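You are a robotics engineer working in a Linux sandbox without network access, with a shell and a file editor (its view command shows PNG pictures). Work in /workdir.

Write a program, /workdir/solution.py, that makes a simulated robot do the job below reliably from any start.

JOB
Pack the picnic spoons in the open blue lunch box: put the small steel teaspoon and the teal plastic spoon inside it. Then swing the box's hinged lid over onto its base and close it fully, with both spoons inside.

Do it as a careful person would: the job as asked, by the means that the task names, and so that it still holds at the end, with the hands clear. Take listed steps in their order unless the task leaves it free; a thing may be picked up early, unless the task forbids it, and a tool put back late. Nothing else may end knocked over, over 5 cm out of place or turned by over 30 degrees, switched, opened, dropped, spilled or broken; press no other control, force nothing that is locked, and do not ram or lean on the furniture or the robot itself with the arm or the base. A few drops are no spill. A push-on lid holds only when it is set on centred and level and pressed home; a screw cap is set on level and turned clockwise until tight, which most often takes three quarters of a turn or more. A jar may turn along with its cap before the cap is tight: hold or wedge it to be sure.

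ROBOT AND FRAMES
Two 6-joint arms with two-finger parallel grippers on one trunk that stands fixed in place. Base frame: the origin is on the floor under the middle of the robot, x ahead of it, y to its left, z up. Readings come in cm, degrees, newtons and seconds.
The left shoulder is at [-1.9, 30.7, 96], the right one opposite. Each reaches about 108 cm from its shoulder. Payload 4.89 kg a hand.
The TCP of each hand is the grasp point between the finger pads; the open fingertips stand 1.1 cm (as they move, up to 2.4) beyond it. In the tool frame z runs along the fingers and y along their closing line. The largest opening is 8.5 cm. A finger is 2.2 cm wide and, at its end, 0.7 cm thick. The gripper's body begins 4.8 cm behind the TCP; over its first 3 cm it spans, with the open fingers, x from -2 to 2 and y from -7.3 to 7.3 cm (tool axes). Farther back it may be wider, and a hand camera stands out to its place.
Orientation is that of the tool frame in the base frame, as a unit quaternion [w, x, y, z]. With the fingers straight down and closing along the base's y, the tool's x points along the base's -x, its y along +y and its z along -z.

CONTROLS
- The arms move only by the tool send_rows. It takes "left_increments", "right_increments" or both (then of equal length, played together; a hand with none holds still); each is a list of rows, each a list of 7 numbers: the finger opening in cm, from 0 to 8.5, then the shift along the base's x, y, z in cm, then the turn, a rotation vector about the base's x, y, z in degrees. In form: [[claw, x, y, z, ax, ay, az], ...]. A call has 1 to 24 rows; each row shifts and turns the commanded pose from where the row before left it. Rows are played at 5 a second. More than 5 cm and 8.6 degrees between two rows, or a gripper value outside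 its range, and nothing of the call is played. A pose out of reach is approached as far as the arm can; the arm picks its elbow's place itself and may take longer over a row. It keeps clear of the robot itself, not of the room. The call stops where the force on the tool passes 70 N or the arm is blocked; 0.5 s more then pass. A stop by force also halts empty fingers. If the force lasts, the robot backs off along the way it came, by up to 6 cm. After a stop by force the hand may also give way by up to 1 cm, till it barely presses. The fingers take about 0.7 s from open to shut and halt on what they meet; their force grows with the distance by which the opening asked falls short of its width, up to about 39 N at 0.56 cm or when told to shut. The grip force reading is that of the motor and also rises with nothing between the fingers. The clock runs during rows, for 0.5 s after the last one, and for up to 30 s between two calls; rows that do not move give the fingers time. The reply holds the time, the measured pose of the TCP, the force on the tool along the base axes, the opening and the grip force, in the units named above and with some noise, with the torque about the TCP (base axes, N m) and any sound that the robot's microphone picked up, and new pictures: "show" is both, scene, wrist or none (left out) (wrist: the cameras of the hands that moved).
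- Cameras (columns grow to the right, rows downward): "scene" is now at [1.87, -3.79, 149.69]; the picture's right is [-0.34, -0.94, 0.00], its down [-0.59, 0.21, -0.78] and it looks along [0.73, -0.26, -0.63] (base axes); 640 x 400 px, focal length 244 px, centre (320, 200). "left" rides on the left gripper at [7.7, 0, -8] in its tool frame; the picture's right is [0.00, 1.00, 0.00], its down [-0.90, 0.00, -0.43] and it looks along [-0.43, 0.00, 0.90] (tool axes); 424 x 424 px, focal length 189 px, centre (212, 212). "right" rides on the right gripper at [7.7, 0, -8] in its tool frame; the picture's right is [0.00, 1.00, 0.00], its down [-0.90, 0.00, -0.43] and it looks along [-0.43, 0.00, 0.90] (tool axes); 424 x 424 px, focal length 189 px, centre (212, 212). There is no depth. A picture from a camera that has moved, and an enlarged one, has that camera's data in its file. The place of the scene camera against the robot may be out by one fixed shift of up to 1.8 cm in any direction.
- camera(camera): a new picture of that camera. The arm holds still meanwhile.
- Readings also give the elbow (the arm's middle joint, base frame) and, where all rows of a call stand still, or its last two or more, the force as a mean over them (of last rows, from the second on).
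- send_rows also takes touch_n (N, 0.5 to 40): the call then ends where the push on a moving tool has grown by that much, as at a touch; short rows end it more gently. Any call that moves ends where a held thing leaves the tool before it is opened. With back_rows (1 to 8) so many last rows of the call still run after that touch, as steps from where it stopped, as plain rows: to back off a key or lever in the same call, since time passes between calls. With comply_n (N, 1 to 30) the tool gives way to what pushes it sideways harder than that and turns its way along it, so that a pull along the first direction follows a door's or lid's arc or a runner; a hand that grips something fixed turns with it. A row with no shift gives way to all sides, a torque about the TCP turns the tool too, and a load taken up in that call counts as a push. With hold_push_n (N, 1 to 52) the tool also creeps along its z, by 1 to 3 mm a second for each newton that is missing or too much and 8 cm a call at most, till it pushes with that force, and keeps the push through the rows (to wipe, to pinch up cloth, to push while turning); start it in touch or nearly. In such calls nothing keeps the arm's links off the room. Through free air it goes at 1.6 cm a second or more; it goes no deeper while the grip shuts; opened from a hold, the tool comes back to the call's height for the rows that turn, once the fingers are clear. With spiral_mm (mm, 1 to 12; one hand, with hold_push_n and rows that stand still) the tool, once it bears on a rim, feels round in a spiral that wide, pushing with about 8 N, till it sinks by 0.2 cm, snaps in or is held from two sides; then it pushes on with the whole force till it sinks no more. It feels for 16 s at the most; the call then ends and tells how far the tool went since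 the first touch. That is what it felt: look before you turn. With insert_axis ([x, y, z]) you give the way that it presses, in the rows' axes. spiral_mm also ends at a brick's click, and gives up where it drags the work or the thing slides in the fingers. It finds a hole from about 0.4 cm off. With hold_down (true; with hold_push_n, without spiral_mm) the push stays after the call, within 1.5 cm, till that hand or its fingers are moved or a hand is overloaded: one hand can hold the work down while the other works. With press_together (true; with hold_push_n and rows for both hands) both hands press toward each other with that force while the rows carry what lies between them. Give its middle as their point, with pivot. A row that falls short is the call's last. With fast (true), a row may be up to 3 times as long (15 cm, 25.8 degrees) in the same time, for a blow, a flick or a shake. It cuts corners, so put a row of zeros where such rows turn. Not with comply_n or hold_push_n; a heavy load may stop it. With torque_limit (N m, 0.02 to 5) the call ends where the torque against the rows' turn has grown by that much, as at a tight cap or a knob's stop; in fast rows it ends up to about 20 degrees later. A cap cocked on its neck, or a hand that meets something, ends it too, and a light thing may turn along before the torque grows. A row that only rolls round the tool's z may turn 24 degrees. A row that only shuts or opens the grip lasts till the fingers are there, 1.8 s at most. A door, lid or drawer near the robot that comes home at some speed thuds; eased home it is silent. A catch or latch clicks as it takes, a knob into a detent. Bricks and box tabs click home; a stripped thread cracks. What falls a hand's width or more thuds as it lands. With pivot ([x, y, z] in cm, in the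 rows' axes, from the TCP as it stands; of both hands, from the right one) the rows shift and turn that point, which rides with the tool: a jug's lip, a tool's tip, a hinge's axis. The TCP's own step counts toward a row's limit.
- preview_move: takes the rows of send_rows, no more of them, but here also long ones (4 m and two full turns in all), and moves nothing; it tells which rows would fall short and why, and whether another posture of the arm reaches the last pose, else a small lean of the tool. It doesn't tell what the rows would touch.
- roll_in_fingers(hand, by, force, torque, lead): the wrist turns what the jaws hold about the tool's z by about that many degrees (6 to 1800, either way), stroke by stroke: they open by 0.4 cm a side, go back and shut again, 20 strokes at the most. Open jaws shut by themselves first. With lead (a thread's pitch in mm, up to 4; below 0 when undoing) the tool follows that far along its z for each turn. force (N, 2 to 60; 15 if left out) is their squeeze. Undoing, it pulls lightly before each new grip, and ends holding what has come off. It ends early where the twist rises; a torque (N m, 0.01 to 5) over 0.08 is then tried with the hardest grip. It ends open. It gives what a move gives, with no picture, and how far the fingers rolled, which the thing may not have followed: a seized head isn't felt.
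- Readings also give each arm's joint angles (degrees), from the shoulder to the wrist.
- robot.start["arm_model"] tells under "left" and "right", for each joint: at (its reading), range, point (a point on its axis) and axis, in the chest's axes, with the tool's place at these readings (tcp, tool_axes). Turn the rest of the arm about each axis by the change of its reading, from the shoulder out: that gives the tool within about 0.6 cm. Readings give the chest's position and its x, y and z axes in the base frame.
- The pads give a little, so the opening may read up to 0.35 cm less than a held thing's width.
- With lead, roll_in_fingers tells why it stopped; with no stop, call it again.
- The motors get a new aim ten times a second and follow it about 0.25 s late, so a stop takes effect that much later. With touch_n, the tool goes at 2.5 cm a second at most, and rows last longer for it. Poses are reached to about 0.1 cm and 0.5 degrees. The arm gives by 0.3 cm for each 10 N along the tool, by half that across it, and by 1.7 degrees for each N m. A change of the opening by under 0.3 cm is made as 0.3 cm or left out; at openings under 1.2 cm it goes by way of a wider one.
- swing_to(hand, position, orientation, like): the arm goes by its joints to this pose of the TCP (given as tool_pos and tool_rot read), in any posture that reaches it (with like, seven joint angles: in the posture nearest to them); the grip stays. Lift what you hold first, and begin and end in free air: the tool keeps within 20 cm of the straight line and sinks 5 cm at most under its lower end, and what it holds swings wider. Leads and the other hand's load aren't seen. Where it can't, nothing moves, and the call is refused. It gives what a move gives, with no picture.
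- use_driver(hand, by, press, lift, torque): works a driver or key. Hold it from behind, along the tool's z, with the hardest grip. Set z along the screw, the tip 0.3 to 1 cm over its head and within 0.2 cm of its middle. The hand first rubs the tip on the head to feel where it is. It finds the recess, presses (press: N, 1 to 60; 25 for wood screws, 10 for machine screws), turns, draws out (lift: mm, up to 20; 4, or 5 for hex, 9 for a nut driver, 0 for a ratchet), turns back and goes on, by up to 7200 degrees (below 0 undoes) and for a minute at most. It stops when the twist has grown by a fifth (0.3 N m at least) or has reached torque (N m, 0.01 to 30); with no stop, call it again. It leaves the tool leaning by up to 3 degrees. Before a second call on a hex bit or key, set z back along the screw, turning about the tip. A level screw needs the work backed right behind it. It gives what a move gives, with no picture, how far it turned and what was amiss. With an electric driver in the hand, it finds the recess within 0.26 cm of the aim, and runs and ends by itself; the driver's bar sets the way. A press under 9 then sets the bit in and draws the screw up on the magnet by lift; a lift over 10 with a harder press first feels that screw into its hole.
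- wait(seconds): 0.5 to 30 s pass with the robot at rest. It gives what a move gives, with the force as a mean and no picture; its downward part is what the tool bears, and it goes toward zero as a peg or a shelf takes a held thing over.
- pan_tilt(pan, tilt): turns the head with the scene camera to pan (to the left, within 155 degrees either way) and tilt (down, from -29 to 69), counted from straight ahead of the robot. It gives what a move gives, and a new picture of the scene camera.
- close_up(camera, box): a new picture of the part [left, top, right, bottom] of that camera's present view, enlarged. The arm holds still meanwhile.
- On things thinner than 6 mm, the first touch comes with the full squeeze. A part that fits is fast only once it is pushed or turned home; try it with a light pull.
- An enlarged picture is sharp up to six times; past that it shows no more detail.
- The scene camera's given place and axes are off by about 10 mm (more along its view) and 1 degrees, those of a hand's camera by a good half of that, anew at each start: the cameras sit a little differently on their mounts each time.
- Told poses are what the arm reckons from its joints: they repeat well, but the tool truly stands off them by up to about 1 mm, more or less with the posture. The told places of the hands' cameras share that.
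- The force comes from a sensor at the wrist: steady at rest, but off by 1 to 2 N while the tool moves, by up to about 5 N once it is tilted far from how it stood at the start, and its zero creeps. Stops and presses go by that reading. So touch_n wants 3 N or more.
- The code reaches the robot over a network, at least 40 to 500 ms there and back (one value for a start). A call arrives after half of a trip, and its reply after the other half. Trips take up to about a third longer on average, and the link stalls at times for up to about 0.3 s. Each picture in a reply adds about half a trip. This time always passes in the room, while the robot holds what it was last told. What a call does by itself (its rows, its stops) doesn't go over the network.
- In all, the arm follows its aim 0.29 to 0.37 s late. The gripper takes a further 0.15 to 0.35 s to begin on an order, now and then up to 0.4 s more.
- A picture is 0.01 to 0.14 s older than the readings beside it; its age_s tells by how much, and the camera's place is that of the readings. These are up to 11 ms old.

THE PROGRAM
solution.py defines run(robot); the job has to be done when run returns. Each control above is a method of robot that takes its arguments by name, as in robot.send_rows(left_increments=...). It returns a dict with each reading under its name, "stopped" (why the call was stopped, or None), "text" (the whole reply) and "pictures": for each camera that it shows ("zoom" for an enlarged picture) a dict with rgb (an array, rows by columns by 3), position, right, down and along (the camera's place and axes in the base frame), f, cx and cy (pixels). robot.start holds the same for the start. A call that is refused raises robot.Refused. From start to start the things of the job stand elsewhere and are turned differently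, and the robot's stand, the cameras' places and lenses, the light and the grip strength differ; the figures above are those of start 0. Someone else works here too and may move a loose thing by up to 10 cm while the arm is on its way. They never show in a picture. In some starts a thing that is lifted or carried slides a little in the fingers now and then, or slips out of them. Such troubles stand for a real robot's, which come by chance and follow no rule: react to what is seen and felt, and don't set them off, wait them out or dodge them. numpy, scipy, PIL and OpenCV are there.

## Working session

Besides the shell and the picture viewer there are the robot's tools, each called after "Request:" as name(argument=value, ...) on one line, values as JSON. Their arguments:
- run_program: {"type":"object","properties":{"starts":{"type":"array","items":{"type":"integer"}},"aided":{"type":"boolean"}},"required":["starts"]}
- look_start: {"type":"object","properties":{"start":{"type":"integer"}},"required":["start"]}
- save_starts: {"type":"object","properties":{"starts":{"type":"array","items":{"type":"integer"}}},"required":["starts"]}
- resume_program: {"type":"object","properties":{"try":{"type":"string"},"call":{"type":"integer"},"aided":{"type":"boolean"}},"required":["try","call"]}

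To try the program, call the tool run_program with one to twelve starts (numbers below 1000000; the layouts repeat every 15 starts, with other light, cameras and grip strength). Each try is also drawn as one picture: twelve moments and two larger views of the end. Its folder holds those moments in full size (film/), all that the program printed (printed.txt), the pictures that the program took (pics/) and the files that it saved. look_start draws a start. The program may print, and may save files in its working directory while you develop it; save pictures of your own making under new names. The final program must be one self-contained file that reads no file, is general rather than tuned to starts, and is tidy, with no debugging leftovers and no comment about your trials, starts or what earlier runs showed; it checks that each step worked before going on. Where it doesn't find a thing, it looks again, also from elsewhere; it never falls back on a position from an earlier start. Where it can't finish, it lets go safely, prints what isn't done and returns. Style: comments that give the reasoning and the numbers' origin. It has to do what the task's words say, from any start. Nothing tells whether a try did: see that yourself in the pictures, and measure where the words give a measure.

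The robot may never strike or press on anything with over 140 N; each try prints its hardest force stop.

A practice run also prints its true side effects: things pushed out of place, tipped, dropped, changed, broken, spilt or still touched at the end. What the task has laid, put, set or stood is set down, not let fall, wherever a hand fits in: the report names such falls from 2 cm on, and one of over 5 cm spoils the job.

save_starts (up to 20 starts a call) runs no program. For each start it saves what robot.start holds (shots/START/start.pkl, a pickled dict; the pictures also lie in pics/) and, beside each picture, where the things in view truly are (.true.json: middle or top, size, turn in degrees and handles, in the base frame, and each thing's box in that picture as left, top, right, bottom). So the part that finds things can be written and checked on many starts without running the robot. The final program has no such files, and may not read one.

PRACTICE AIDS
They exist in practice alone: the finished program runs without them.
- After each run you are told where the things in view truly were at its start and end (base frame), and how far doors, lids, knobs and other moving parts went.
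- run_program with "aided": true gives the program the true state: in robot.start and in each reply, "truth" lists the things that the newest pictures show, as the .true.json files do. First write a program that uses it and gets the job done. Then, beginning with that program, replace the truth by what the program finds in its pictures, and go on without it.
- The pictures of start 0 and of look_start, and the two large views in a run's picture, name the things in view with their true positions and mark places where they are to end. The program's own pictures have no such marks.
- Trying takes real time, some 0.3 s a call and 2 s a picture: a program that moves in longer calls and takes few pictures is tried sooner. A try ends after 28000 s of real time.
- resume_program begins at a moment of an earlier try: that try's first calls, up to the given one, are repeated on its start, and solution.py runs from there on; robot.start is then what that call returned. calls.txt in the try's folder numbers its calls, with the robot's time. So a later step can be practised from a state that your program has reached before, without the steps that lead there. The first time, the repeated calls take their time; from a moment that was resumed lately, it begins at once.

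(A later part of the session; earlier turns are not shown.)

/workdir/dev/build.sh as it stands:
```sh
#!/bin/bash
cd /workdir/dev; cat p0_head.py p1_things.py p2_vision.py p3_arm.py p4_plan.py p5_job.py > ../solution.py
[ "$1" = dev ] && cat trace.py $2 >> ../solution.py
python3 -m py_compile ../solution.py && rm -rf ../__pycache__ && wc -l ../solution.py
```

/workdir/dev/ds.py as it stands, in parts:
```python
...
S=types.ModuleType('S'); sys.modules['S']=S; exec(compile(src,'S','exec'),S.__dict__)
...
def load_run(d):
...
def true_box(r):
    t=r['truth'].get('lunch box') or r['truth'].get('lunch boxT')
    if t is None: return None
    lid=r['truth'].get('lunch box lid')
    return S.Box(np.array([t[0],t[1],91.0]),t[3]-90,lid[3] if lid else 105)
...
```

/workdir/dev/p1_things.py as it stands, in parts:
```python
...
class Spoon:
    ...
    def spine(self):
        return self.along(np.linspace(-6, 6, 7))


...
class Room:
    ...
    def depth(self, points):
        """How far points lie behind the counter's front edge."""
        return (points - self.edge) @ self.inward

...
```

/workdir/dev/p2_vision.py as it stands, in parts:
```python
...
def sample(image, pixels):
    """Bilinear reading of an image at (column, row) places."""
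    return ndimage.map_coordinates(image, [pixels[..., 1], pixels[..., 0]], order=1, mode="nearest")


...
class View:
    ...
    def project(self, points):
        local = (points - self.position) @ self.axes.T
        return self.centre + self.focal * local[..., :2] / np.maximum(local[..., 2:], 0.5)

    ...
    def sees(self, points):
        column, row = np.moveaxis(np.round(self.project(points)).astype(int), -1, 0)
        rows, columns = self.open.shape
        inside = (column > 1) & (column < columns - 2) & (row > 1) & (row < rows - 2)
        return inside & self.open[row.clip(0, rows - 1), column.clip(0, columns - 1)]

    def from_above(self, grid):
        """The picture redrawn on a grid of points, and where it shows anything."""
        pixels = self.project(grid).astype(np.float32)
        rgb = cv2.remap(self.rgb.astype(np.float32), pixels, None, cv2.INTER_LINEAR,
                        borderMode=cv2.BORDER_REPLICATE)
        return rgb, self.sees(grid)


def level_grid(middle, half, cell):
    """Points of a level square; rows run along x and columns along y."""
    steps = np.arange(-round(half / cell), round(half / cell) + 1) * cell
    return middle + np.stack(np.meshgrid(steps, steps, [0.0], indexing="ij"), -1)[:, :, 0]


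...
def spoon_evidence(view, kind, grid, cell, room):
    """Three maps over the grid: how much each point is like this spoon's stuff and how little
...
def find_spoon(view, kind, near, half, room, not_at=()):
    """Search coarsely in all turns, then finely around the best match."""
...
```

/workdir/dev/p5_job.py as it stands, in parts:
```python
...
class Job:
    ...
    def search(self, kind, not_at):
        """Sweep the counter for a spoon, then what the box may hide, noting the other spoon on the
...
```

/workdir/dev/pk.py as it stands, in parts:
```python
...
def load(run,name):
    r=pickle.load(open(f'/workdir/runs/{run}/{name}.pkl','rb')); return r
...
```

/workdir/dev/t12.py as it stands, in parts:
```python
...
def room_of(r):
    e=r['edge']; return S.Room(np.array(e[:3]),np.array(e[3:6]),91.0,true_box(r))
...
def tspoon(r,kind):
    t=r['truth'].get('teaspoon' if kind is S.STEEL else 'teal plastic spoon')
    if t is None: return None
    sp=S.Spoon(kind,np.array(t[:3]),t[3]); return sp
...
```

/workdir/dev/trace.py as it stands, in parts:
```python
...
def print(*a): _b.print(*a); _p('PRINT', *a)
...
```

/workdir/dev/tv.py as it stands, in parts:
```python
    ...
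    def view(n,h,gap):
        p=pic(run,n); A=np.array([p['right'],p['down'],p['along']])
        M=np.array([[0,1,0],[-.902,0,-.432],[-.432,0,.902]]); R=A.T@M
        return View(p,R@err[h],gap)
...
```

View /workdir/dev/z118.png

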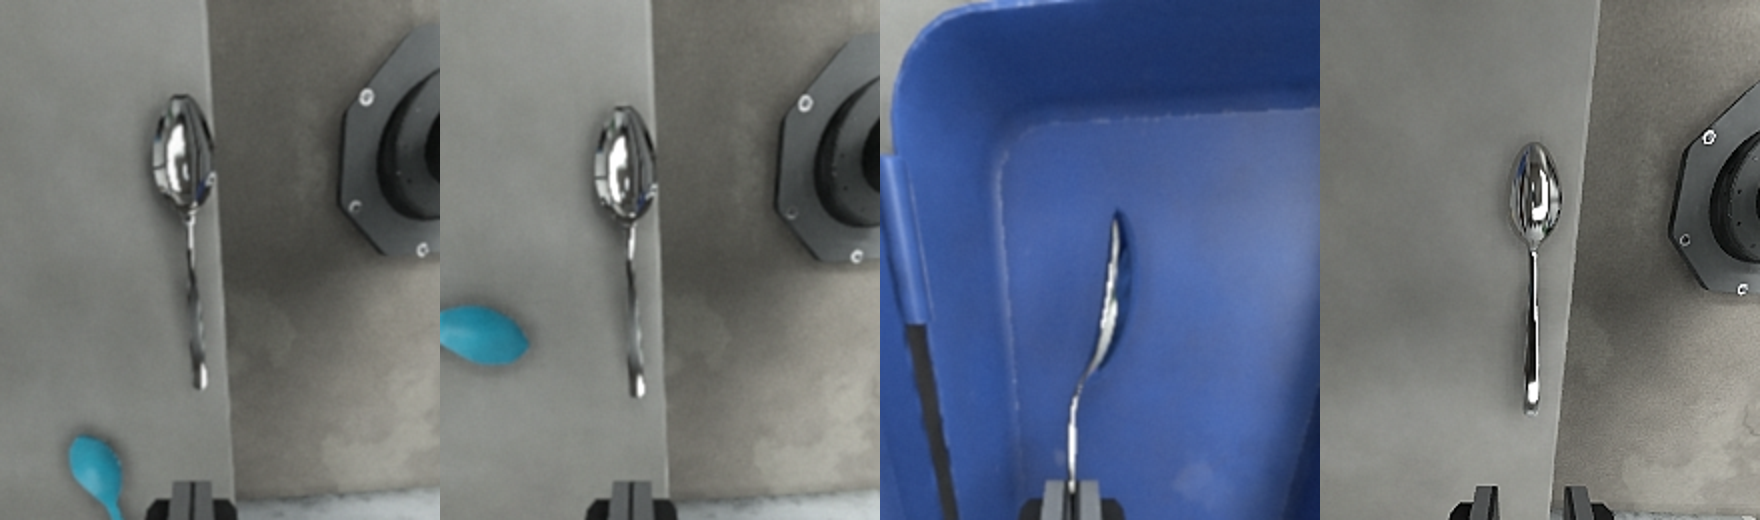

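```bash
cd /workdir/dev; mkdir -p bak4; cp p?_*.py bak4/; cp ../solution.py bak4/solution_v1.py; ./build.sh dev; cat tr.sh; cat ds.py; sed -n 120,145p /workdir/runs/027_start118/calls.txt | tr '\n' ';'
```

```text
1838 ../solution.py
#!/bin/bash
# tr.sh run from-regex lines
grep -v "lunch boxT\|mount_error\|camera \|outline_holds True\|find_spoon teal.*s=0.00" /workdir/runs/$1/trace.txt | sed 's/^ *//; s/STOP stopped in row [0-9]* ([a-z]* hand): /STOP /; s/the force on the tool chan.*/touch/; s/ [0-9.]*s$//; s/teal plastic spoon/teal/' | cut -c1-120 | sed -n "/$2/,\$p" | head -${3:-60}
"""Dataset of hand views with truth, rebuilt from run folders."""
import re, glob, json, os, pickle, numpy as np
from PIL import Image
src=''.join(open(f'/workdir/dev/{p}').read() for p in ('p0_head.py','p1_things.py','p2_vision.py','p3_arm.py','p4_plan.py','p5_job.py'))
import types, sys
S=types.ModuleType('S'); sys.modules['S']=S; exec(compile(src,'S','exec'),S.__dict__)
num=r'-?\d+\.?\d*(?:e-?\d+)?'
def nums(s): return [float(x) for x in re.findall(num,s)]
def load_run(d):
    if os.path.exists(d+'/views.pkl'):
        out=[]
        with open(d+'/views.pkl','rb') as f:
            while True:
                try: out.append(pickle.load(f))
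                except EOFError: break
        for r in out: r['run']=os.path.basename(d)
        return out
    pics=[p for p in sorted(glob.glob(d+'/pics/*.png')) if not os.path.basename(p).startswith('000')]
    L=open(d+'/trace.txt').read().split('\n')
    truth={}; mount={}; gap={'left':8.5,'right':8.5}; out=[]; k=0; step=''; edge=None; cur=None
    for l in L:
        m=re.match(r'\s+#(\d+) (.*)',l)
        if m:
            if cur is not None: cur['truth']=dict(truth); cur=None
            if m[2].startswith('camera'):
                h=m[2].split()[1]; p=pics[k]; k+=1; assert h in p,(p,l)
                j=json.load(open(p[:-3]+'json')); pic={a:np.array(b) if isinstance(b,list) else b for a,b in j.items()}
                pic['rgb']=np.array(Image.open(p).convert('RGB'))
                R=np.array([pic['right'],pic['down'],pic['along']]).T@S.CAMERA_AXES
                last=h
                if h in mount:
                    cur=dict(run=os.path.basename(d),n=int(m[1]),hand=h,pic=pic,shift=R@mount[h],gap=gap[h],R=R,tcp=pic['position']-R@S.CAMERA_AT,step=step,file=p,other=None,held=0.3<gap[h]<1.5)
                    out.append(cur)
            else:
                h='left' if ' l n' in l else 'right'; gap[h]=float(re.search(r'gap (\S+)',l)[1])
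        elif 'mount_error' in l: mount[last]=np.array(nums(l)[:3])
        elif 'find_front_edge' in l and 'None' not in l: edge=nums(l)
        elif 'TRUE' in l:
            name=l.split('TRUE ')[1].split(' [')[0]; truth[name]=nums(l)
        elif l and l[0]!=' ': step=l.split()[0]
    for r in out:
        r.setdefault('truth',dict(truth)); r['edge']=edge
    return out
def view(r):
    v=S.View(r['pic'],r['shift'],r['gap'])
    if r['other'] is not None: v.hide(*r['other'])
    return v
def true_box(r):
    t=r['truth'].get('lunch box') or r['truth'].get('lunch boxT')
    if t is None: return None
    lid=r['truth'].get('lunch box lid')
    return S.Box(np.array([t[0],t[1],91.0]),t[3]-90,lid[3] if lid else 105)
def true_spoon(r,kind):
    t=r['truth'].get('teaspoon' if kind is S.STEEL else 'teal plastic spoon')
    return None if t is None else S.Spoon(kind,np.array(t[:3]),t[3])
def load(pattern): return [r for d in sorted(glob.glob('/workdir/runs/'+pattern)) for r in load_run(d)]
120 315.2 s send_rows;121 316.8 s send_rows;122 321.2 s send_rows;123 321.4 s camera;124 321.7 s camera;125 324.8 s send_rows;126 326.4 s send_rows;127 332.6 s send_rows;128 334.6 s send_rows;129 336.2 s send_rows;130 338.8 s send_rows;131 339.0 s camera;132 347.0 s send_rows;133 351.4 s send_rows;134 351.6 s camera;135 357.1 s send_rows;136 358.3 s send_rows;137 360.1 s send_rows;138 362.5 s send_rows;139 363.5 s send_rows;140 365.1 s send_rows;141 366.4 s send_rows;142 370.8 s send_rows;143 371.0 s camera;144 371.3 s camera;145 375.7 s send_rows;
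```

Request:
run_program(starts=[118], aided=true)

```text
start 118: the program ran to its end; ended at 803 s after 321 calls; force stops 0; side effects: none; picture: runs/028_start118/film.png
truly, at the start (base frame, cm): teaspoon middle [58.9, 14.6, 91.7], turned -93.0 degrees; lunch box top [79.1, -9.6, 91.4], turned -137.0 degrees; teal plastic spoon middle [65.7, 30.6, 91.7], turned -80.0 degrees; lunch box lid middle [86.7, -17.8, 102.0], turned to 105.0 degrees (shut 0.0, open 105.0); lid middle [82.4, -32.3, 112.0], turned 179.0 degrees; water bottle middle [82.4, -32.3, 101.6], turned 179.0 degrees
truly, at the end (base frame, cm): lunch box top [79.1, -9.6, 91.4], turned -137.0 degrees; lunch box lid middle [78.9, -9.4, 97.7], turned to -0.0 degrees (shut 0.0, open 105.0); lid middle [82.4, -32.3, 112.0], turned 179.0 degrees
truly, parts that move: lunch box lid turns from 0 (shut) to 105 (open) degrees: 105 at the start, -0 to 105 on the way, -0 at the end; top dish cupboard drawer slides from 0 (shut) to 475 (open) mm: 0 at the start, 0 to 0 on the way, 0 at the end; second dish cupboard drawer slides from 0 (shut) to 475 (open) mm: 0 at the start, 0 to 0 on the way, 0 at the end; left dish cupboard cupboard door turns from 0 (shut) to 94 (open) degrees: 0 at the start, 0 to 0 on the way, 0 at the end
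Trying again: the steel teaspoon was not found.
Trying again: the teal spoon slipped out of the fingers.
Trying again: the steel teaspoon was not found.
Trying again: the right hand did not get to its place.
Trying again: the steel teaspoon was not found.
Trying again: the steel teaspoon was not found.
Done: both spoons are in the lunch box and its lid is latched.
```

```bash
cd /workdir/dev; grep "find_spoon stee\|TRUE teaspoon\|PRINT\|^pack\|front_edge\|^search\|find_box\|STOP" /workdir/runs/028_start118/trace.txt | sed 's/^ *//; s/ [0-9.]*s$//' | awk '!/s=0\.[0-2]/' | cut -c1-130 | head -90
```

```text
TRUE teaspoon [58.9, 14.6, 91.7] -93.0 0
find_box box[78.2 -9.3 91.2] 133.2 lid 105 0.94
find_front_edge [56.1  0.  91.2] [ 1. -0.  0.]
find_box box[78.8 -9.4 91.2] 134.0 lid 106 0.97
find_front_edge [56.1  0.  91.2] [ 1. -0.  0.]
pack t 15.9
search t 15.9
find_spoon stee[59.  14.7 91.9] -96 s=0.54
find_spoon stee[58.8 14.5 91.9] -96 s=0.63
search t 27.6
find_spoon stee[74.4 -6.9 92.3] -134 s=0.51
search t 36.9
find_spoon stee[58.   6.5 91.9] 85 s=0.35
find_spoon stee[57.3  6.  91.9] 80 s=0.36
find_spoon stee[58.7 19.9 91.9] -96 s=0.40
find_spoon stee[ 91.5 -25.8  91.9] 73 s=0.35
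find_spoon stee[ 88.  -28.   91.9] -120 s=0.32
find_spoon stee[93.9 -7.8 91.9] -134 s=0.30
find_spoon stee[96.8 14.7 91.9] -38 s=0.49
search t 94.3
find_spoon stee[58.5 10.5 91.9] 84 s=0.33
find_spoon stee[57.2  6.7 91.9] 81 s=0.35
find_spoon stee[58.9 20.6 91.9] -97 s=0.39
find_spoon stee[ 93.  -26.7  91.9] 97 s=0.30
find_spoon stee[ 87.4 -28.2  91.9] -125 s=0.30
find_spoon stee[ 82.2 -18.8  91.9] -125 s=0.31
PRINT Trying again: the steel teaspoon was not found.
find_box box[78.9 -9.8 91.2] 133.6 lid 105 0.98
pack t 153.1
find_spoon stee[58.2 25.4 91.9] -86 s=0.30
#75 t181.8 l n15 [65.58, 32.44, 93.54] Fz 0.5 gap 3.19 STOP stopped in row 10 (left hand): the force on the tool changed by as muc
PRINT Trying again: the teal spoon slipped out of the fingers.
#79 t186.4 l n10 [65.8, 31.81, 96.35] Fz -0.1 gap 0.0 STOP stopped in row 1 (left hand): the held thing left the tool; the command
find_box box[79.3 -9.6 91.3] 133.1 lid 105 0.99
pack t 189.2
search t 189.2
find_spoon stee[58.8 14.4 91.7] 86 s=0.40
find_spoon stee[58.5 14.4 91.7] -91 s=0.64
find_spoon stee[59.  14.6 91.7] -97 s=0.51
search t 217.1
find_spoon stee[58.1  6.1 91.7] 81 s=0.42
find_spoon stee[57.9  6.  91.7] 80 s=0.41
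search t 229.7
find_spoon stee[ 83.5 -36.7  91.7] 102 s=0.33
find_spoon stee[58.8 20.6 91.7] -95 s=0.36
find_spoon stee[ 92.8 -26.4  91.7] 93 s=0.31
find_spoon stee[ 89.1 -28.2  91.7] 78 s=0.35
find_spoon stee[94.4 -7.  91.7] -132 s=0.32
find_spoon stee[ 82.2 -33.2  91.7] -49 s=0.30
find_spoon stee[96.9 15.  91.7] -42 s=0.43
search t 291.8
find_spoon stee[ 89.5 -31.1  91.7] -47 s=0.35
find_spoon stee[58.8 20.5 91.7] -96 s=0.39
find_spoon stee[ 90.2 -26.6  91.7] 21 s=0.33
find_spoon stee[ 94.  -21.8  91.7] 102 s=0.40
PRINT Trying again: the steel teaspoon was not found.
find_box box[79.4 -9.6 91.3] 133.3 lid 105 0.98
pack t 346.8
PRINT Trying again: the right hand did not get to its place.
find_box box[79.  -9.9 91.3] 133.7 lid 105 0.95
pack t 366.7
search t 366.7
find_spoon stee[59.1 14.8 91.7] -97 s=0.48
find_spoon stee[58.9 14.5 91.7] -97 s=0.49
search t 386.7
find_spoon stee[57.8  5.5 91.7] 82 s=0.44
find_spoon stee[57.9  6.1 91.7] 79 s=0.40
search t 399.6
find_spoon stee[57.9 25.2 91.7] -84 s=0.30
find_spoon stee[ 83.6 -34.   91.7] -105 s=0.32
find_spoon stee[58.8 19.2 91.7] -102 s=0.41
find_spoon stee[59.6 20.5 91.7] -104 s=0.32
search t 422.8
find_spoon stee[ 83.4 -36.6  91.7] 103 s=0.34
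find_spoon stee[ 90.4 -26.5  91.7] 26 s=0.37
PRINT Trying again: the steel teaspoon was not found.
find_box box[78.8 -9.6 91.1] 133.5 lid 105 0.99
pack t 484.7
#202 t526.8 l n10 [65.05, 34.46, 93.39] Fz 0.4 gap 3.19 STOP stopped in row 9 (left hand): the force on the tool changed by as muc
#207 t537.8 l n12 [66.65, 1.67, 93.7] Fz 0.6 gap 0.84 STOP stopped in row 10 (left hand): the force on the tool changed by as much
find_spoon stee[58.8 14.4 91.7] -97 s=0.63
#217 t562.8 r n10 [66.62, 1.87, 93.38] Fz 1.6 gap 3.19 STOP stopped in row 9 (right hand): the force on the tool changed by as muc
#224 t574.8 r n18 [78.7, -7.31, 93.93] Fz 2.5 gap 0.84 STOP stopped in row 18 (right hand): the force on the tool changed by as mu
find_box box[79.  -9.5 91.1] 133.7 lid 106 0.98
pack t 580.9
find_spoon stee[59.  14.5 91.7] -97 s=0.52
search t 592.5
find_spoon stee[58.1  6.2 91.7] 81 s=0.42
find_spoon stee[57.8  6.1 91.7] 80 s=0.41
search t 605.2
```

```bash
cd /workdir/dev; ./tr.sh 028_start118 "^pack t 346" 22; cat > t30.py <<'E'
from t12 import *
import cv2
D=load('028_start118')
tiles=[]
for r in D:
    sp=tspoon(r,S.STEEL)
    if r['edge'] is None or r['held']: continue
    v=view(r); room=room_of(r)
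    dist=np.linalg.norm(sp.middle-v.position)
    if dist<30 and v.sees(sp.spine()).all() and sp.middle[0]<62:
        f=S.find_spoon(v,S.STEEL,sp.middle,3,room)
        print(r['n'],r['hand'],round(dist),round(f.score,2),f.middle,np.round(r['edge'],3).tolist())
        grid=S.level_grid(sp.middle,12,0.1)
        rgb,seen=v.from_above(grid); e,c,s=S.spoon_evidence(v,S.STEEL,grid,0.1,room)
        rgb=rgb.clip(0,255); rgb[np.abs(room.depth(grid))<0.05]=[255,0,0]
        if len(tiles)<5: tiles.append(np.vstack([rgb,np.dstack([e,c,c])*255]))
Image.fromarray(np.hstack(tiles).clip(0,255).astype(np.uint8)).save('z.png')
E
python t30.py
```

```text
pack t 346.8
#145 t356.2 r n24 [64.71, 15.06, 112.68] Fz -1.0 gap 0.0  
#146 t359.8 r n14 [54.07, 29.54, 111.43] Fz -0.9 gap 0.0  
#147 t361.5 r n2 [54.07, 29.59, 111.48] Fz -1.6 gap 0.0  
#148 t363.2 r n2 [54.11, 29.59, 111.49] Fz -1.3 gap 0.0  
PRINT Trying again: the right hand did not get to its place.
#149 t366.7 r n10 [72.35, -1.62, 114.56] Fz -0.7 gap 0.0  
find_box box[79.  -9.9 91.3] 133.7 lid 105 0.95
find_spoon stee[ 87.5 -11.1  91.7] -4 s=0.05
take_stock -> None  0 h=90.99
pack t 366.7
search t 366.7
#151 t371.6 r n8 [64.08, 9.45, 122.1] Fz -0.4 gap 0.0  
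find_spoon teal[65.4 32.3 91.7] -82 s=0.96
find_spoon stee[59.1 14.8 91.7] -97 s=0.48
#153 t381.1 r n24 [44.93, -41.88, 125.94] Fz 0.2 gap 0.0  
#154 t386.7 l n24 [59.83, 20.7, 105.57] Fz -0.3 gap 0.0  
find_spoon stee[58.9 14.5 91.7] -97 s=0.49
search t 386.7
#156 t390.3 l n7 [61.92, 8.97, 128.1] Fz -0.2 gap 0.0  
find_spoon stee[57.8  5.5 91.7] 82 s=0.44
#158 t398.2 l n24 [57.56, 0.77, 108.19] Fz -0.1 gap 0.0  
16 right 22 0.65 [58.8 14.6 91.7] [56.14, 0.0, 91.17, 1.0, -0.015, 0.0]
90 left 21 0.51 [59.  14.5 91.7] [56.14, 0.0, 91.17, 1.0, -0.015, 0.0]
155 left 21 0.5 [59.  14.5 91.7] [56.14, 0.0, 91.17, 1.0, -0.015, 0.0]
213 right 28 0.63 [58.8 14.7 91.7] [56.14, 0.0, 91.17, 1.0, -0.015, 0.0]
232 left 21 0.52 [58.9 14.5 91.7] [56.14, 0.0, 91.17, 1.0, -0.015, 0.0]
282 right 22 0.61 [58.7 14.6 91.7] [56.14, 0.0, 91.17, 1.0, -0.015, 0.0]
```

View /workdir/dev/z.png

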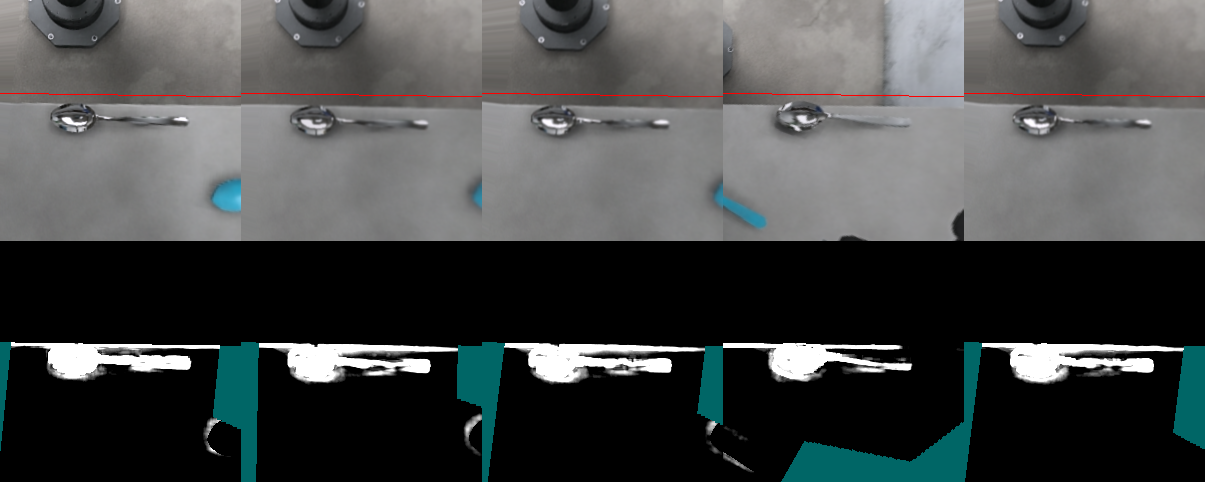

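```bash
cd /workdir/dev; cat > t31.py <<'E'
from t12 import *
def edge_in(view, room):
    left = np.cross(S.UP, room.inward)
    along, depths = np.arange(-30, 31.0), np.arange(-2.5, 3, 0.1)
    foot = room.edge + left * ((view.position - room.edge) @ left); foot[2]=room.height
    slopes = np.linspace(-0.05, 0.05, 21)
    pts = foot + along[:, None] * left + (depths[:, None] + slopes[:, None, None] * along)[..., None] * room.inward
    light = np.log(view.rgb.mean(2) + 10)
    a, b = (S.sample(light, view.project(pts + s * room.inward)) for s in (-0.15, 0.15))
    seen = view.sees(pts)
    sc = (np.tanh(10 * np.abs(a - b)) * seen).sum(-1)
    i, j = np.unravel_index(sc.argmax(), sc.shape)
    return depths[j], slopes[i], sc[i, j], seen[i, j].sum(), np.median(sc), foot[1]
import os
for d in sorted(glob.glob('/workdir/runs/*')):
    if not os.path.exists(d+'/views.pkl') or int(d.split('/')[-1][:3])<17: continue
    out=[]
    for r in load_run(d):
        if r['edge'] is None or true_box(r) is None: continue
        room=room_of(r); v=view(r)
        if room.depth(v.position)<-4: continue
        e=edge_in(v,room)
        if e[3]>25: out.append('%+.1f/%+.0f(%.1f,%.1f)'%(e[0],e[1]*100,e[2]/e[3],e[4]/e[3]))
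    print(d.split('/')[-1][1:].replace('start',''),*out[:6])
E
python t31.py | tail -42
```

```text
17_2 +0.8/+0(0.7,0.2) +0.6/-1(0.5,0.1) +1.6/+4(0.1,0.0)
17_3 +0.1/+2(0.7,0.5) -2.0/-5(0.7,0.5) +0.6/+5(0.6,0.3) +0.4/+2(0.7,0.2) +0.4/+2(0.8,0.2) +0.1/+1(0.7,0.4)
17_6 -0.5/+1(0.7,0.2) -0.3/+0(0.7,0.2) -0.5/+0(0.6,0.1) -0.4/+2(0.5,0.1) -0.5/+2(0.3,0.1) -0.5/+1(0.5,0.1)
17_8 +0.1/-1(0.5,0.4) +2.4/+3(0.3,0.2) +0.2/-5(0.3,0.1) +0.5/+0(0.9,0.2) +0.9/-4(0.5,0.2) +2.9/+0(0.3,0.2)
18_13 +0.4/-1(1.0,0.2) +0.2/+0(0.8,0.1) +0.5/-1(0.8,0.2) +0.2/+0(0.8,0.2) +0.4/-1(0.7,0.1) +0.4/+0(0.8,0.1)
18_14 +0.7/-1(1.0,0.3) +0.6/+0(0.8,0.3) +0.9/-1(0.6,0.2) +0.7/-1(0.6,0.2) +0.6/-1(0.7,0.3) +0.5/+0(0.9,0.2)
18_2 +0.8/+0(0.7,0.2) +1.3/+4(0.2,0.0) +0.7/+1(0.5,0.1) +0.7/-1(0.9,0.2) +0.8/+0(0.9,0.2) +0.8/+0(0.9,0.2)
18_3 +0.8/-1(0.8,0.4) +0.5/+0(1.0,0.2) -1.8/-5(0.7,0.5) +0.7/-2(0.9,0.4) +0.7/-2(0.9,0.4) -1.8/-5(0.7,0.5)
18_7 +2.9/+4(0.5,0.4) +2.4/+5(0.5,0.3) +0.5/+0(0.9,0.2) +2.4/+1(0.5,0.3) +0.2/+0(0.6,0.3) +0.4/-2(0.6,0.3)
18_8 +0.6/-2(0.4,0.2) +2.9/-5(0.2,0.0) +0.8/-5(0.5,0.3) +0.8/+2(0.4,0.3) +0.9/-5(0.5,0.3) +1.0/+2(0.4,0.3)
19_24 +0.0/-1(1.0,0.1) -0.1/-1(0.8,0.2) +0.0/-1(0.4,0.2) +2.8/-4(0.3,0.1) -0.1/+0(0.8,0.2) +0.0/-1(0.7,0.1)
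20_39 +2.4/+0(1.0,0.1) +1.8/-1(0.9,0.3) +1.7/+1(0.7,0.2) +1.9/+0(0.7,0.3) +1.8/+0(0.9,0.2) +1.8/-2(0.8,0.1)
20_40 -0.1/+1(0.9,0.2) -0.2/+1(0.9,0.2) +0.3/+0(0.6,0.1) +0.2/-1(0.7,0.1) +0.4/+1(0.9,0.2) +0.3/+1(1.0,0.1)
20_41 +0.2/-1(0.9,0.2) +0.2/-1(0.9,0.2) +0.1/-1(0.9,0.2) +0.3/-1(0.7,0.2) +0.2/-1(1.0,0.2) +0.3/-1(1.0,0.1)
20_42 +0.7/-2(1.0,0.1) +0.5/+0(0.9,0.2) +0.6/-1(1.0,0.2) +0.7/+0(0.8,0.3) +0.4/-1(1.0,0.2) +0.5/-1(0.8,0.2)
20_43 +0.2/+2(1.0,0.2) +0.8/+1(0.7,0.1) -0.2/+2(0.9,0.2) +0.4/+3(0.9,0.1)
20_44 +1.0/-1(0.9,0.1) +0.6/+0(0.8,0.4) +0.5/+0(0.7,0.2) +0.8/+0(0.9,0.2) +1.0/+0(0.8,0.1) +0.6/+0(0.7,0.3)
20_50 +0.9/+1(0.9,0.2) +0.6/+0(0.8,0.3)
20_64 +1.2/+0(1.0,0.1) +1.2/+0(0.9,0.1) +1.2/+0(1.0,0.1) +1.2/+0(1.0,0.1) +0.9/+0(0.9,0.2) +1.1/+0(0.9,0.1)
21_40 -0.1/+1(0.8,0.2) -0.2/+1(0.9,0.2) +0.2/+0(0.7,0.1) +0.7/+1(0.8,0.2) +0.4/+1(1.0,0.1) +0.0/+2(0.9,0.2)
22_30 +0.3/-1(0.7,0.1) +0.0/+0(0.6,0.2) +0.1/+0(0.8,0.2) +1.7/-1(0.4,0.3) -0.1/+2(0.5,0.1) -0.1/+1(0.8,0.2)
22_42 +0.6/-2(1.0,0.2) +0.5/+0(0.9,0.2) +0.5/-1(0.9,0.1) +0.1/+0(0.9,0.2) +0.5/+0(1.0,0.1) +0.5/+0(0.9,0.2)
22_45 +0.6/-1(0.8,0.1) +2.7/-2(0.4,0.2) +0.9/-1(0.9,0.2) +0.2/+2(0.7,0.3) +0.9/-1(0.9,0.2) +1.0/+2(0.3,0.2)
22_46 -0.4/+2(0.6,0.2) -1.7/+5(0.6,0.2) -0.3/+1(0.5,0.2) -1.3/+5(0.5,0.2) -0.3/+0(0.5,0.2) +0.0/+2(0.8,0.2)
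22_47 +0.2/+1(0.9,0.2) +0.7/+2(1.0,0.2) +0.6/+1(0.9,0.2) +0.6/+0(1.0,0.1) +0.4/+1(1.0,0.2) +0.3/+1(0.9,0.2)
22_48 -1.8/-5(0.7,0.5) +2.8/-5(0.8,0.4) +0.8/+1(0.9,0.2) +0.7/+0(0.7,0.2)
22_49 +1.1/+2(0.9,0.2) +1.0/+1(1.0,0.1) +1.0/+1(0.9,0.1) +0.7/+0(1.0,0.2) +1.0/+1(0.9,0.1) +0.7/+0(1.0,0.1)
22_51 +0.2/+0(0.8,0.2) -1.2/+4(0.4,0.2) +0.1/-1(0.9,0.2) +0.2/+0(1.0,0.2) +0.4/-1(0.7,0.2)
22_52 +2.0/+0(0.5,0.4) +2.9/+5(0.6,0.4) +0.4/+0(1.0,0.2) +2.4/+5(0.4,0.2) +0.4/+0(0.9,0.2) +0.4/+0(0.8,0.2)
22_53 +0.5/+0(0.9,0.2) -1.2/-2(0.4,0.3) +0.4/+0(0.8,0.3) +1.0/-2(0.5,0.0) +0.8/-2(0.4,0.3) +0.3/+4(0.3,0.3)
23_1 +1.4/-1(0.6,0.3) +0.8/+0(0.4,0.2) -0.8/+5(0.4,0.2) -0.8/+4(0.5,0.2) -0.7/+5(0.4,0.2) +1.1/-2(0.5,0.2)
23_10 +0.7/-1(0.7,0.2) +0.9/-2(1.0,0.2) +0.7/-1(0.7,0.2) +0.7/-1(0.8,0.2) +0.7/-1(0.8,0.1) +0.7/-1(0.9,0.2)
23_14 +0.3/+0(0.9,0.3) +0.3/-1(0.7,0.3) +0.6/+0(1.0,0.2) +0.1/+0(0.5,0.2) +0.3/-1(0.7,0.3) +0.1/-1(0.9,0.1)
23_3 +0.1/+0(0.8,0.3) +2.7/+2(0.8,0.5) +0.3/+0(1.0,0.2) +0.2/+1(1.0,0.2) -2.0/-5(0.7,0.5) +0.3/+1(0.9,0.2)
23_6 -0.4/+0(0.7,0.2) -0.5/+0(0.5,0.2) +0.0/-1(0.8,0.2) +0.0/-1(0.8,0.2) -0.2/-1(1.0,0.2) -0.1/-1(0.6,0.1)
23_8 +0.6/-2(0.8,0.3) +2.5/+4(0.4,0.2) +0.2/+0(0.6,0.1) +2.4/+0(0.3,0.2) +2.8/-5(0.3,0.2) -0.2/+0(0.7,0.2)
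24_13 +0.5/-1(1.0,0.2) +0.2/+0(0.8,0.2) +0.4/+0(0.8,0.2) +0.3/-1(0.7,0.2) +0.2/-1(0.7,0.1) +0.5/-1(0.9,0.2)
24_2 +0.8/+0(0.7,0.2) +1.4/+4(0.2,0.0) +0.8/-1(0.7,0.1)
24_7 +0.9/+2(0.5,0.3) +0.7/+0(0.9,0.2) +0.7/+2(0.6,0.3) +0.4/+0(0.6,0.4) +1.7/+3(0.5,0.3) +2.9/+4(0.1,0.0)
24_8 +0.2/-2(0.5,0.4) +2.9/-5(0.2,0.0) +2.2/+0(0.3,0.2) +2.2/-2(0.3,0.2) +2.1/-2(0.4,0.2) +2.9/-1(0.3,0.1)
25_8 +0.5/-2(0.4,0.2) +1.8/+3(0.3,0.3) +0.7/-2(0.7,0.3) +0.0/+0(0.7,0.2) +1.2/-5(0.4,0.2) -0.2/-1(0.7,0.2)
28_118 +1.1/-1(1.0,0.2) +1.0/+0(0.8,0.2) +0.9/+1(0.7,0.2) +0.9/-2(0.6,0.2) +0.5/-1(0.6,0.2) +0.6/+0(0.9,0.2)
```

```bash
cd /workdir; cat > solution.py <<'E'
def run(robot):
    s = robot.start
    print({k: s[k] for k in ("time_s", "left_tool_pos", "left_tool_rot", "left_force", "left_finger_gap", "left_finger_force", "stopped")})
    r = robot.camera(camera="left")
    print([t for t in r.get("truth", []) if t["name"] == "teaspoon"])
E
```

```text
(no output)
```

Request:
resume_program(try="027_start118", call=140, aided=true)

```text
start 118: the program ran to its end; ended at 365 s after 1 calls; force stops 0; side effects: teaspoon tipped; teal spoon is still touched; picture: runs/029_start118/film.png
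truly, at the start (base frame, cm): teaspoon middle [58.9, 14.6, 91.7], turned -93.0 degrees; lunch box top [79.1, -9.6, 91.4], turned -137.0 degrees; teal plastic spoon middle [65.7, 30.6, 91.7], turned -80.0 degrees; lunch box lid middle [86.7, -17.8, 102.0], turned to 105.0 degrees (shut 0.0, open 105.0); lid middle [82.4, -32.3, 112.0], turned 179.0 degrees; water bottle middle [82.4, -32.3, 101.6], turned 179.0 degrees
truly, at the end (base frame, cm): teaspoon middle [59.6, 14.3, 91.8], turned -89.0 degrees; lunch box top [79.1, -9.6, 91.4], turned -137.0 degrees; teal plastic spoon middle [71.8, 15.7, 91.7], turned 164.0 degrees; lunch box lid middle [86.7, -17.8, 102.0], turned to 105.0 degrees (shut 0.0, open 105.0); lunch box middle [79.1, -9.6, 93.2], turned -137.0 degrees; cream plate middle [102.5, 22.3, 92.7], turned -141.0 degrees; top dish cupboard drawer middle [82.8, 53.5, 78.7], slid to 0.0 (shut 0.0, open 47.5); red plate middle [102.9, 45.8, 92.7], turned -161.0 degrees; dish cloth middle [75.8, 59.8, 91.1], its own corners [[60.6, 75.9, 91.1], [59.8, 45.6, 91.2], [90.1, 44.2, 91.1], [90.9, 74.5, 91.3]], 100% lying open
truly, parts that move: lunch box lid turns from 0 (shut) to 105 (open) degrees: 105 at the start, 105 to 105 on the way, 105 at the end; top dish cupboard drawer slides from 0 (shut) to 475 (open) mm: 0 at the start, 0 to 0 on the way, 0 at the end; second dish cupboard drawer slides from 0 (shut) to 475 (open) mm: 0 at the start, 0 to 0 on the way, 0 at the end; left dish cupboard cupboard door turns from 0 (shut) to 94 (open) degrees: 0 at the start, 0 to 0 on the way, 0 at the end
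{'time_s': 365.1, 'left_tool_pos': [45.0, 32.03, 125.94], 'left_tool_rot': [0.298, 0.284, 0.907, -0.089], 'left_force': [0.7, -0.2, 0.4], 'left_finger_gap': 0.0, 'left_finger_force': 33.7, 'stopped': None}
[{'name': 'teaspoon', 'centre': [59.6, 14.3, 91.8], 'size': [14.0, 2.9, 1.4], 'yaw': -89.0, 'tilt': 176, 'foot_top_z': [90.7, 92.9], 'handles': [[59.6, 16.2, 91.9]]}]
```

```bash
sed -n 112,130p /workdir/runs/027_start118/calls.txt | tr '\n' ';'; cd /workdir; sed -i 's/^    print(\[t for.*/    print([(t["centre"], t["tilt"]) for t in r.get("truth", []) if t["name"] == "teaspoon"])/' solution.py
```

```text
112 284.2 s camera;113 290.2 s send_rows;114 290.4 s camera;115 307.5 s send_rows;116 308.7 s send_rows;117 310.2 s send_rows;118 312.7 s send_rows;119 313.7 s send_rows;120 315.2 s send_rows;121 316.8 s send_rows;122 321.2 s send_rows;123 321.4 s camera;124 321.7 s camera;125 324.8 s send_rows;126 326.4 s send_rows;127 332.6 s send_rows;128 334.6 s send_rows;129 336.2 s send_rows;130 338.8 s send_rows;
```

Request:
resume_program(try="027_start118", call=120, aided=true)

```text
start 118: the program ran to its end; ended at 316 s after 1 calls; force stops 0; side effects: teaspoon is still touched; picture: runs/030_start118/film.png
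truly, at the start (base frame, cm): teaspoon middle [58.9, 14.6, 91.7], turned -93.0 degrees; lunch box top [79.1, -9.6, 91.4], turned -137.0 degrees; teal plastic spoon middle [65.7, 30.6, 91.7], turned -80.0 degrees; lunch box lid middle [86.7, -17.8, 102.0], turned to 105.0 degrees (shut 0.0, open 105.0); lid middle [82.4, -32.3, 112.0], turned 179.0 degrees; water bottle middle [82.4, -32.3, 101.6], turned 179.0 degrees
truly, at the end (base frame, cm): teaspoon middle [58.9, 14.6, 91.7], turned -97.0 degrees; lunch box top [79.1, -9.6, 91.4], turned -137.0 degrees; teal plastic spoon middle [71.8, 15.5, 91.7], turned 163.0 degrees; lunch box lid middle [86.7, -17.8, 102.0], turned to 105.0 degrees (shut 0.0, open 105.0); lunch box middle [79.1, -9.6, 93.1], turned -137.0 degrees; lid middle [82.4, -32.3, 112.0], turned 179.0 degrees; cream plate middle [102.5, 22.3, 92.7], turned -141.0 degrees; left dish cupboard cupboard door middle [62.0, 2.7, 51.5], turned to 0.0 degrees (shut 0.0, open 94.0)
truly, parts that move: lunch box lid turns from 0 (shut) to 105 (open) degrees: 105 at the start, 105 to 105 on the way, 105 at the end; top dish cupboard drawer slides from 0 (shut) to 475 (open) mm: 0 at the start, 0 to 0 on the way, 0 at the end; second dish cupboard drawer slides from 0 (shut) to 475 (open) mm: 0 at the start, 0 to 0 on the way, 0 at the end; left dish cupboard cupboard door turns from 0 (shut) to 94 (open) degrees: 0 at the start, 0 to 0 on the way, 0 at the end
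{'time_s': 315.2, 'left_tool_pos': [59.07, 16.02, 93.5], 'left_tool_rot': [-0.001, -0.663, 0.749, -0.002], 'left_force': [0.3, 0.6, -0.6], 'left_finger_gap': 0.73, 'left_finger_force': 41.5, 'stopped': None}
[([58.9, 14.6, 91.7], 7)]
```

Request:
resume_program(try="027_start118", call=122, aided=true)

```text
start 118: the program ran to its end; ended at 320 s after 1 calls; force stops 0; side effects: none; picture: runs/031_start118/film.png
truly, at the start (base frame, cm): teaspoon middle [58.9, 14.6, 91.7], turned -93.0 degrees; lunch box top [79.1, -9.6, 91.4], turned -137.0 degrees; teal plastic spoon middle [65.7, 30.6, 91.7], turned -80.0 degrees; lunch box lid middle [86.7, -17.8, 102.0], turned to 105.0 degrees (shut 0.0, open 105.0); lid middle [82.4, -32.3, 112.0], turned 179.0 degrees; water bottle middle [82.4, -32.3, 101.6], turned 179.0 degrees
truly, at the end (base frame, cm): teaspoon middle [71.5, 5.3, 91.7], turned -123.0 degrees; lunch box top [79.1, -9.6, 91.4], turned -137.0 degrees; teal plastic spoon middle [71.8, 15.5, 91.7], turned 163.0 degrees; lunch box lid middle [86.7, -17.8, 102.0], turned to 105.0 degrees (shut 0.0, open 105.0); lunch box middle [79.1, -9.6, 93.1], turned -137.0 degrees; cream plate middle [102.5, 22.3, 92.7], turned -141.0 degrees; water bottle middle [82.4, -32.3, 101.6], turned 179.0 degrees; lid middle [82.4, -32.3, 112.0], turned 179.0 degrees
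truly, parts that move: lunch box lid turns from 0 (shut) to 105 (open) degrees: 105 at the start, 105 to 105 on the way, 105 at the end; left dish cupboard cupboard door turns from 0 (shut) to 94 (open) degrees: 0 at the start, 0 to 0 on the way, 0 at the end
{'time_s': 319.5, 'left_tool_pos': [72.67, 3.34, 96.52], 'left_tool_rot': [0.021, -0.394, 0.914, -0.092], 'left_force': [0.0, 0.3, -0.2], 'left_finger_gap': 0.0, 'left_finger_force': 33.5, 'stopped': 'stopped in row 10 (left hand): the held thing left the tool; the commanded pose is now the measured one'}
[([71.5, 5.3, 91.7], 13)]
```

```bash
cd /workdir/dev; cat > t32.py <<'E'
import glob,re,collections
H=collections.Counter(); odd=[]
for f in sorted(glob.glob('/workdir/runs/0[12]*/trace.txt')):
    if int(f.split('/')[-2][:3])<12: continue
    step='';gaps=[];kind=''
    def flush():
        g=[x for x in gaps if 0.05<x<1.7]
        if g:
            H[kind,round(g[0],1)]+=1
            if max(g)-min(g)>0.12: odd.append((f.split('/')[-2],kind,g))
    for l in open(f):
        if 'choose_move' in l: flush(); gaps=[]; kind='stee' if 'stee' in l else 'teal'
        if l[0]!=' ': step=l.split()[0]
        m=re.search(r'gap (\S+)',l)
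        if m and step in('pick','carry','put_in_box','put_down','set_down'): gaps.append(float(m[1]))
    flush()
print(sorted(H.items()),sum(H.values()))
for o in odd: print(o)
E
python t32.py
```

```text
[(('stee', 0.2), 1), (('stee', 0.6), 2), (('stee', 0.7), 25), (('stee', 0.8), 21), (('stee', 0.9), 2), (('teal', 0.3), 2), (('teal', 0.5), 1), (('teal', 0.6), 2), (('teal', 0.7), 24), (('teal', 0.8), 101), (('teal', 0.9), 24), (('teal', 1.0), 2), (('teal', 1.1), 1), (('teal', 1.2), 2), (('teal', 1.3), 3)] 213
('013_start49', 'stee', [0.73, 0.73, 0.33, 0.33, 0.33])
('023_start1', 'stee', [0.72, 0.72, 0.29, 0.29, 0.29])
```

```bash
cd /workdir/runs; for r in 013_start49 023_start1; do echo == $r; grep -v "lunch box\|camera \|outline_holds True\|teal" $r/trace.txt | sed 's/^ *//; s/STOP stopped in row [0-9]* ([a-z]* hand): /STOP /; s/the force on the tool chan.*/touch/' | cut -c1-110 | grep -B4 -A12 -m1 "gap 0.33\|gap 0.29"; done; grep -l "TRUE te.* 1[2-8][0-9]$" 0[12]*/trace.txt | tr '\n' ' '; ls -d 01[2-9]* 02[0-5]* | wc -l
```

```text
== 013_start49
#87 t227.2 l n24 [85.97, 28.69, 100.89] Fz 0.0 gap 0.73  
TRUE teaspoon [84.4, 29.0, 99.1] 165.0 12
#88 t232.7 l n24 [84.78, 41.91, 100.84] Fz -0.1 gap 0.73  
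TRUE teaspoon [86.0, 43.0, 99.0] 40.0 11
#89 t235.5 l n10 [88.34, 12.18, 100.88] Fz -0.7 gap 0.33  
TRUE teaspoon [89.8, 12.7, 99.2] 20.0 87
set_down t 235.5
#90 t240.9 l n24 [88.35, 12.18, 93.96] Fz 2.1 gap 0.33  
TRUE teaspoon [89.9, 12.7, 92.3] 21.0 87
#91 t242.4 l n4 [88.37, 12.16, 93.58] Fz 0.9 gap 0.33 STOP touch
TRUE teaspoon [89.8, 12.7, 92.0] 21.0 89
#92 t243.3 l n1 [88.43, 12.18, 93.86] Fz -0.8 gap 0.33  
TRUE teaspoon [89.9, 12.7, 92.3] 21.0 89
#93 t244.6 l n1 [88.44, 12.18, 93.91] Fz -0.2 gap 2.21  
TRUE teaspoon [90.1, 12.3, 91.7] 11.0 5
#94 t246.8 l n8 [88.38, 12.26, 101.13] Fz -0.6 gap 2.21  
#95 t252.6 l n24 [44.91, 31.91, 126.06] Fz 0.3 gap 2.21  
== 023_start1
TRUE teaspoon [72.6, 28.9, 91.7] -178.0 17
carry t 109.0
#52 t110.3 l n3 [73.95, 28.93, 95.89] Fz -0.4 gap 0.72  
TRUE teaspoon [72.5, 28.9, 94.2] -178.0 17
#53 t114.9 l n19 [67.54, -6.79, 98.51] Fz 0.2 gap 0.29  
TRUE teaspoon [66.2, -7.5, 97.1] -166.0 104
put_in_box t 114.9
TRUE teaspoon [66.2, -7.5, 97.0] -166.0 103
set_down t 114.9
#56 t119.7 l n18 [67.49, -6.76, 93.86] Fz 1.6 gap 0.29 STOP touch
TRUE teaspoon [66.2, -7.4, 92.5] -166.0 105
#57 t120.6 l n1 [67.47, -6.77, 94.19] Fz 0.0 gap 0.29  
TRUE teaspoon [66.2, -7.4, 92.8] -166.0 105
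#58 t122.2 l n1 [67.47, -6.77, 94.19] Fz 0.3 gap 2.21  
TRUE teaspoon [66.3, -8.0, 92.1] -153.0 5
#59 t124.5 l n8 [67.48, -6.74, 101.44] Fz 0.4 gap 2.21  
#60 t125.9 l n3 [71.37, -4.82, 110.38] Fz 0.9 gap 2.21  
015_start0/trace.txt 016_start0/trace.txt 017_start11/trace.txt 017_start6/trace.txt 018_start7/trace.txt 65
```

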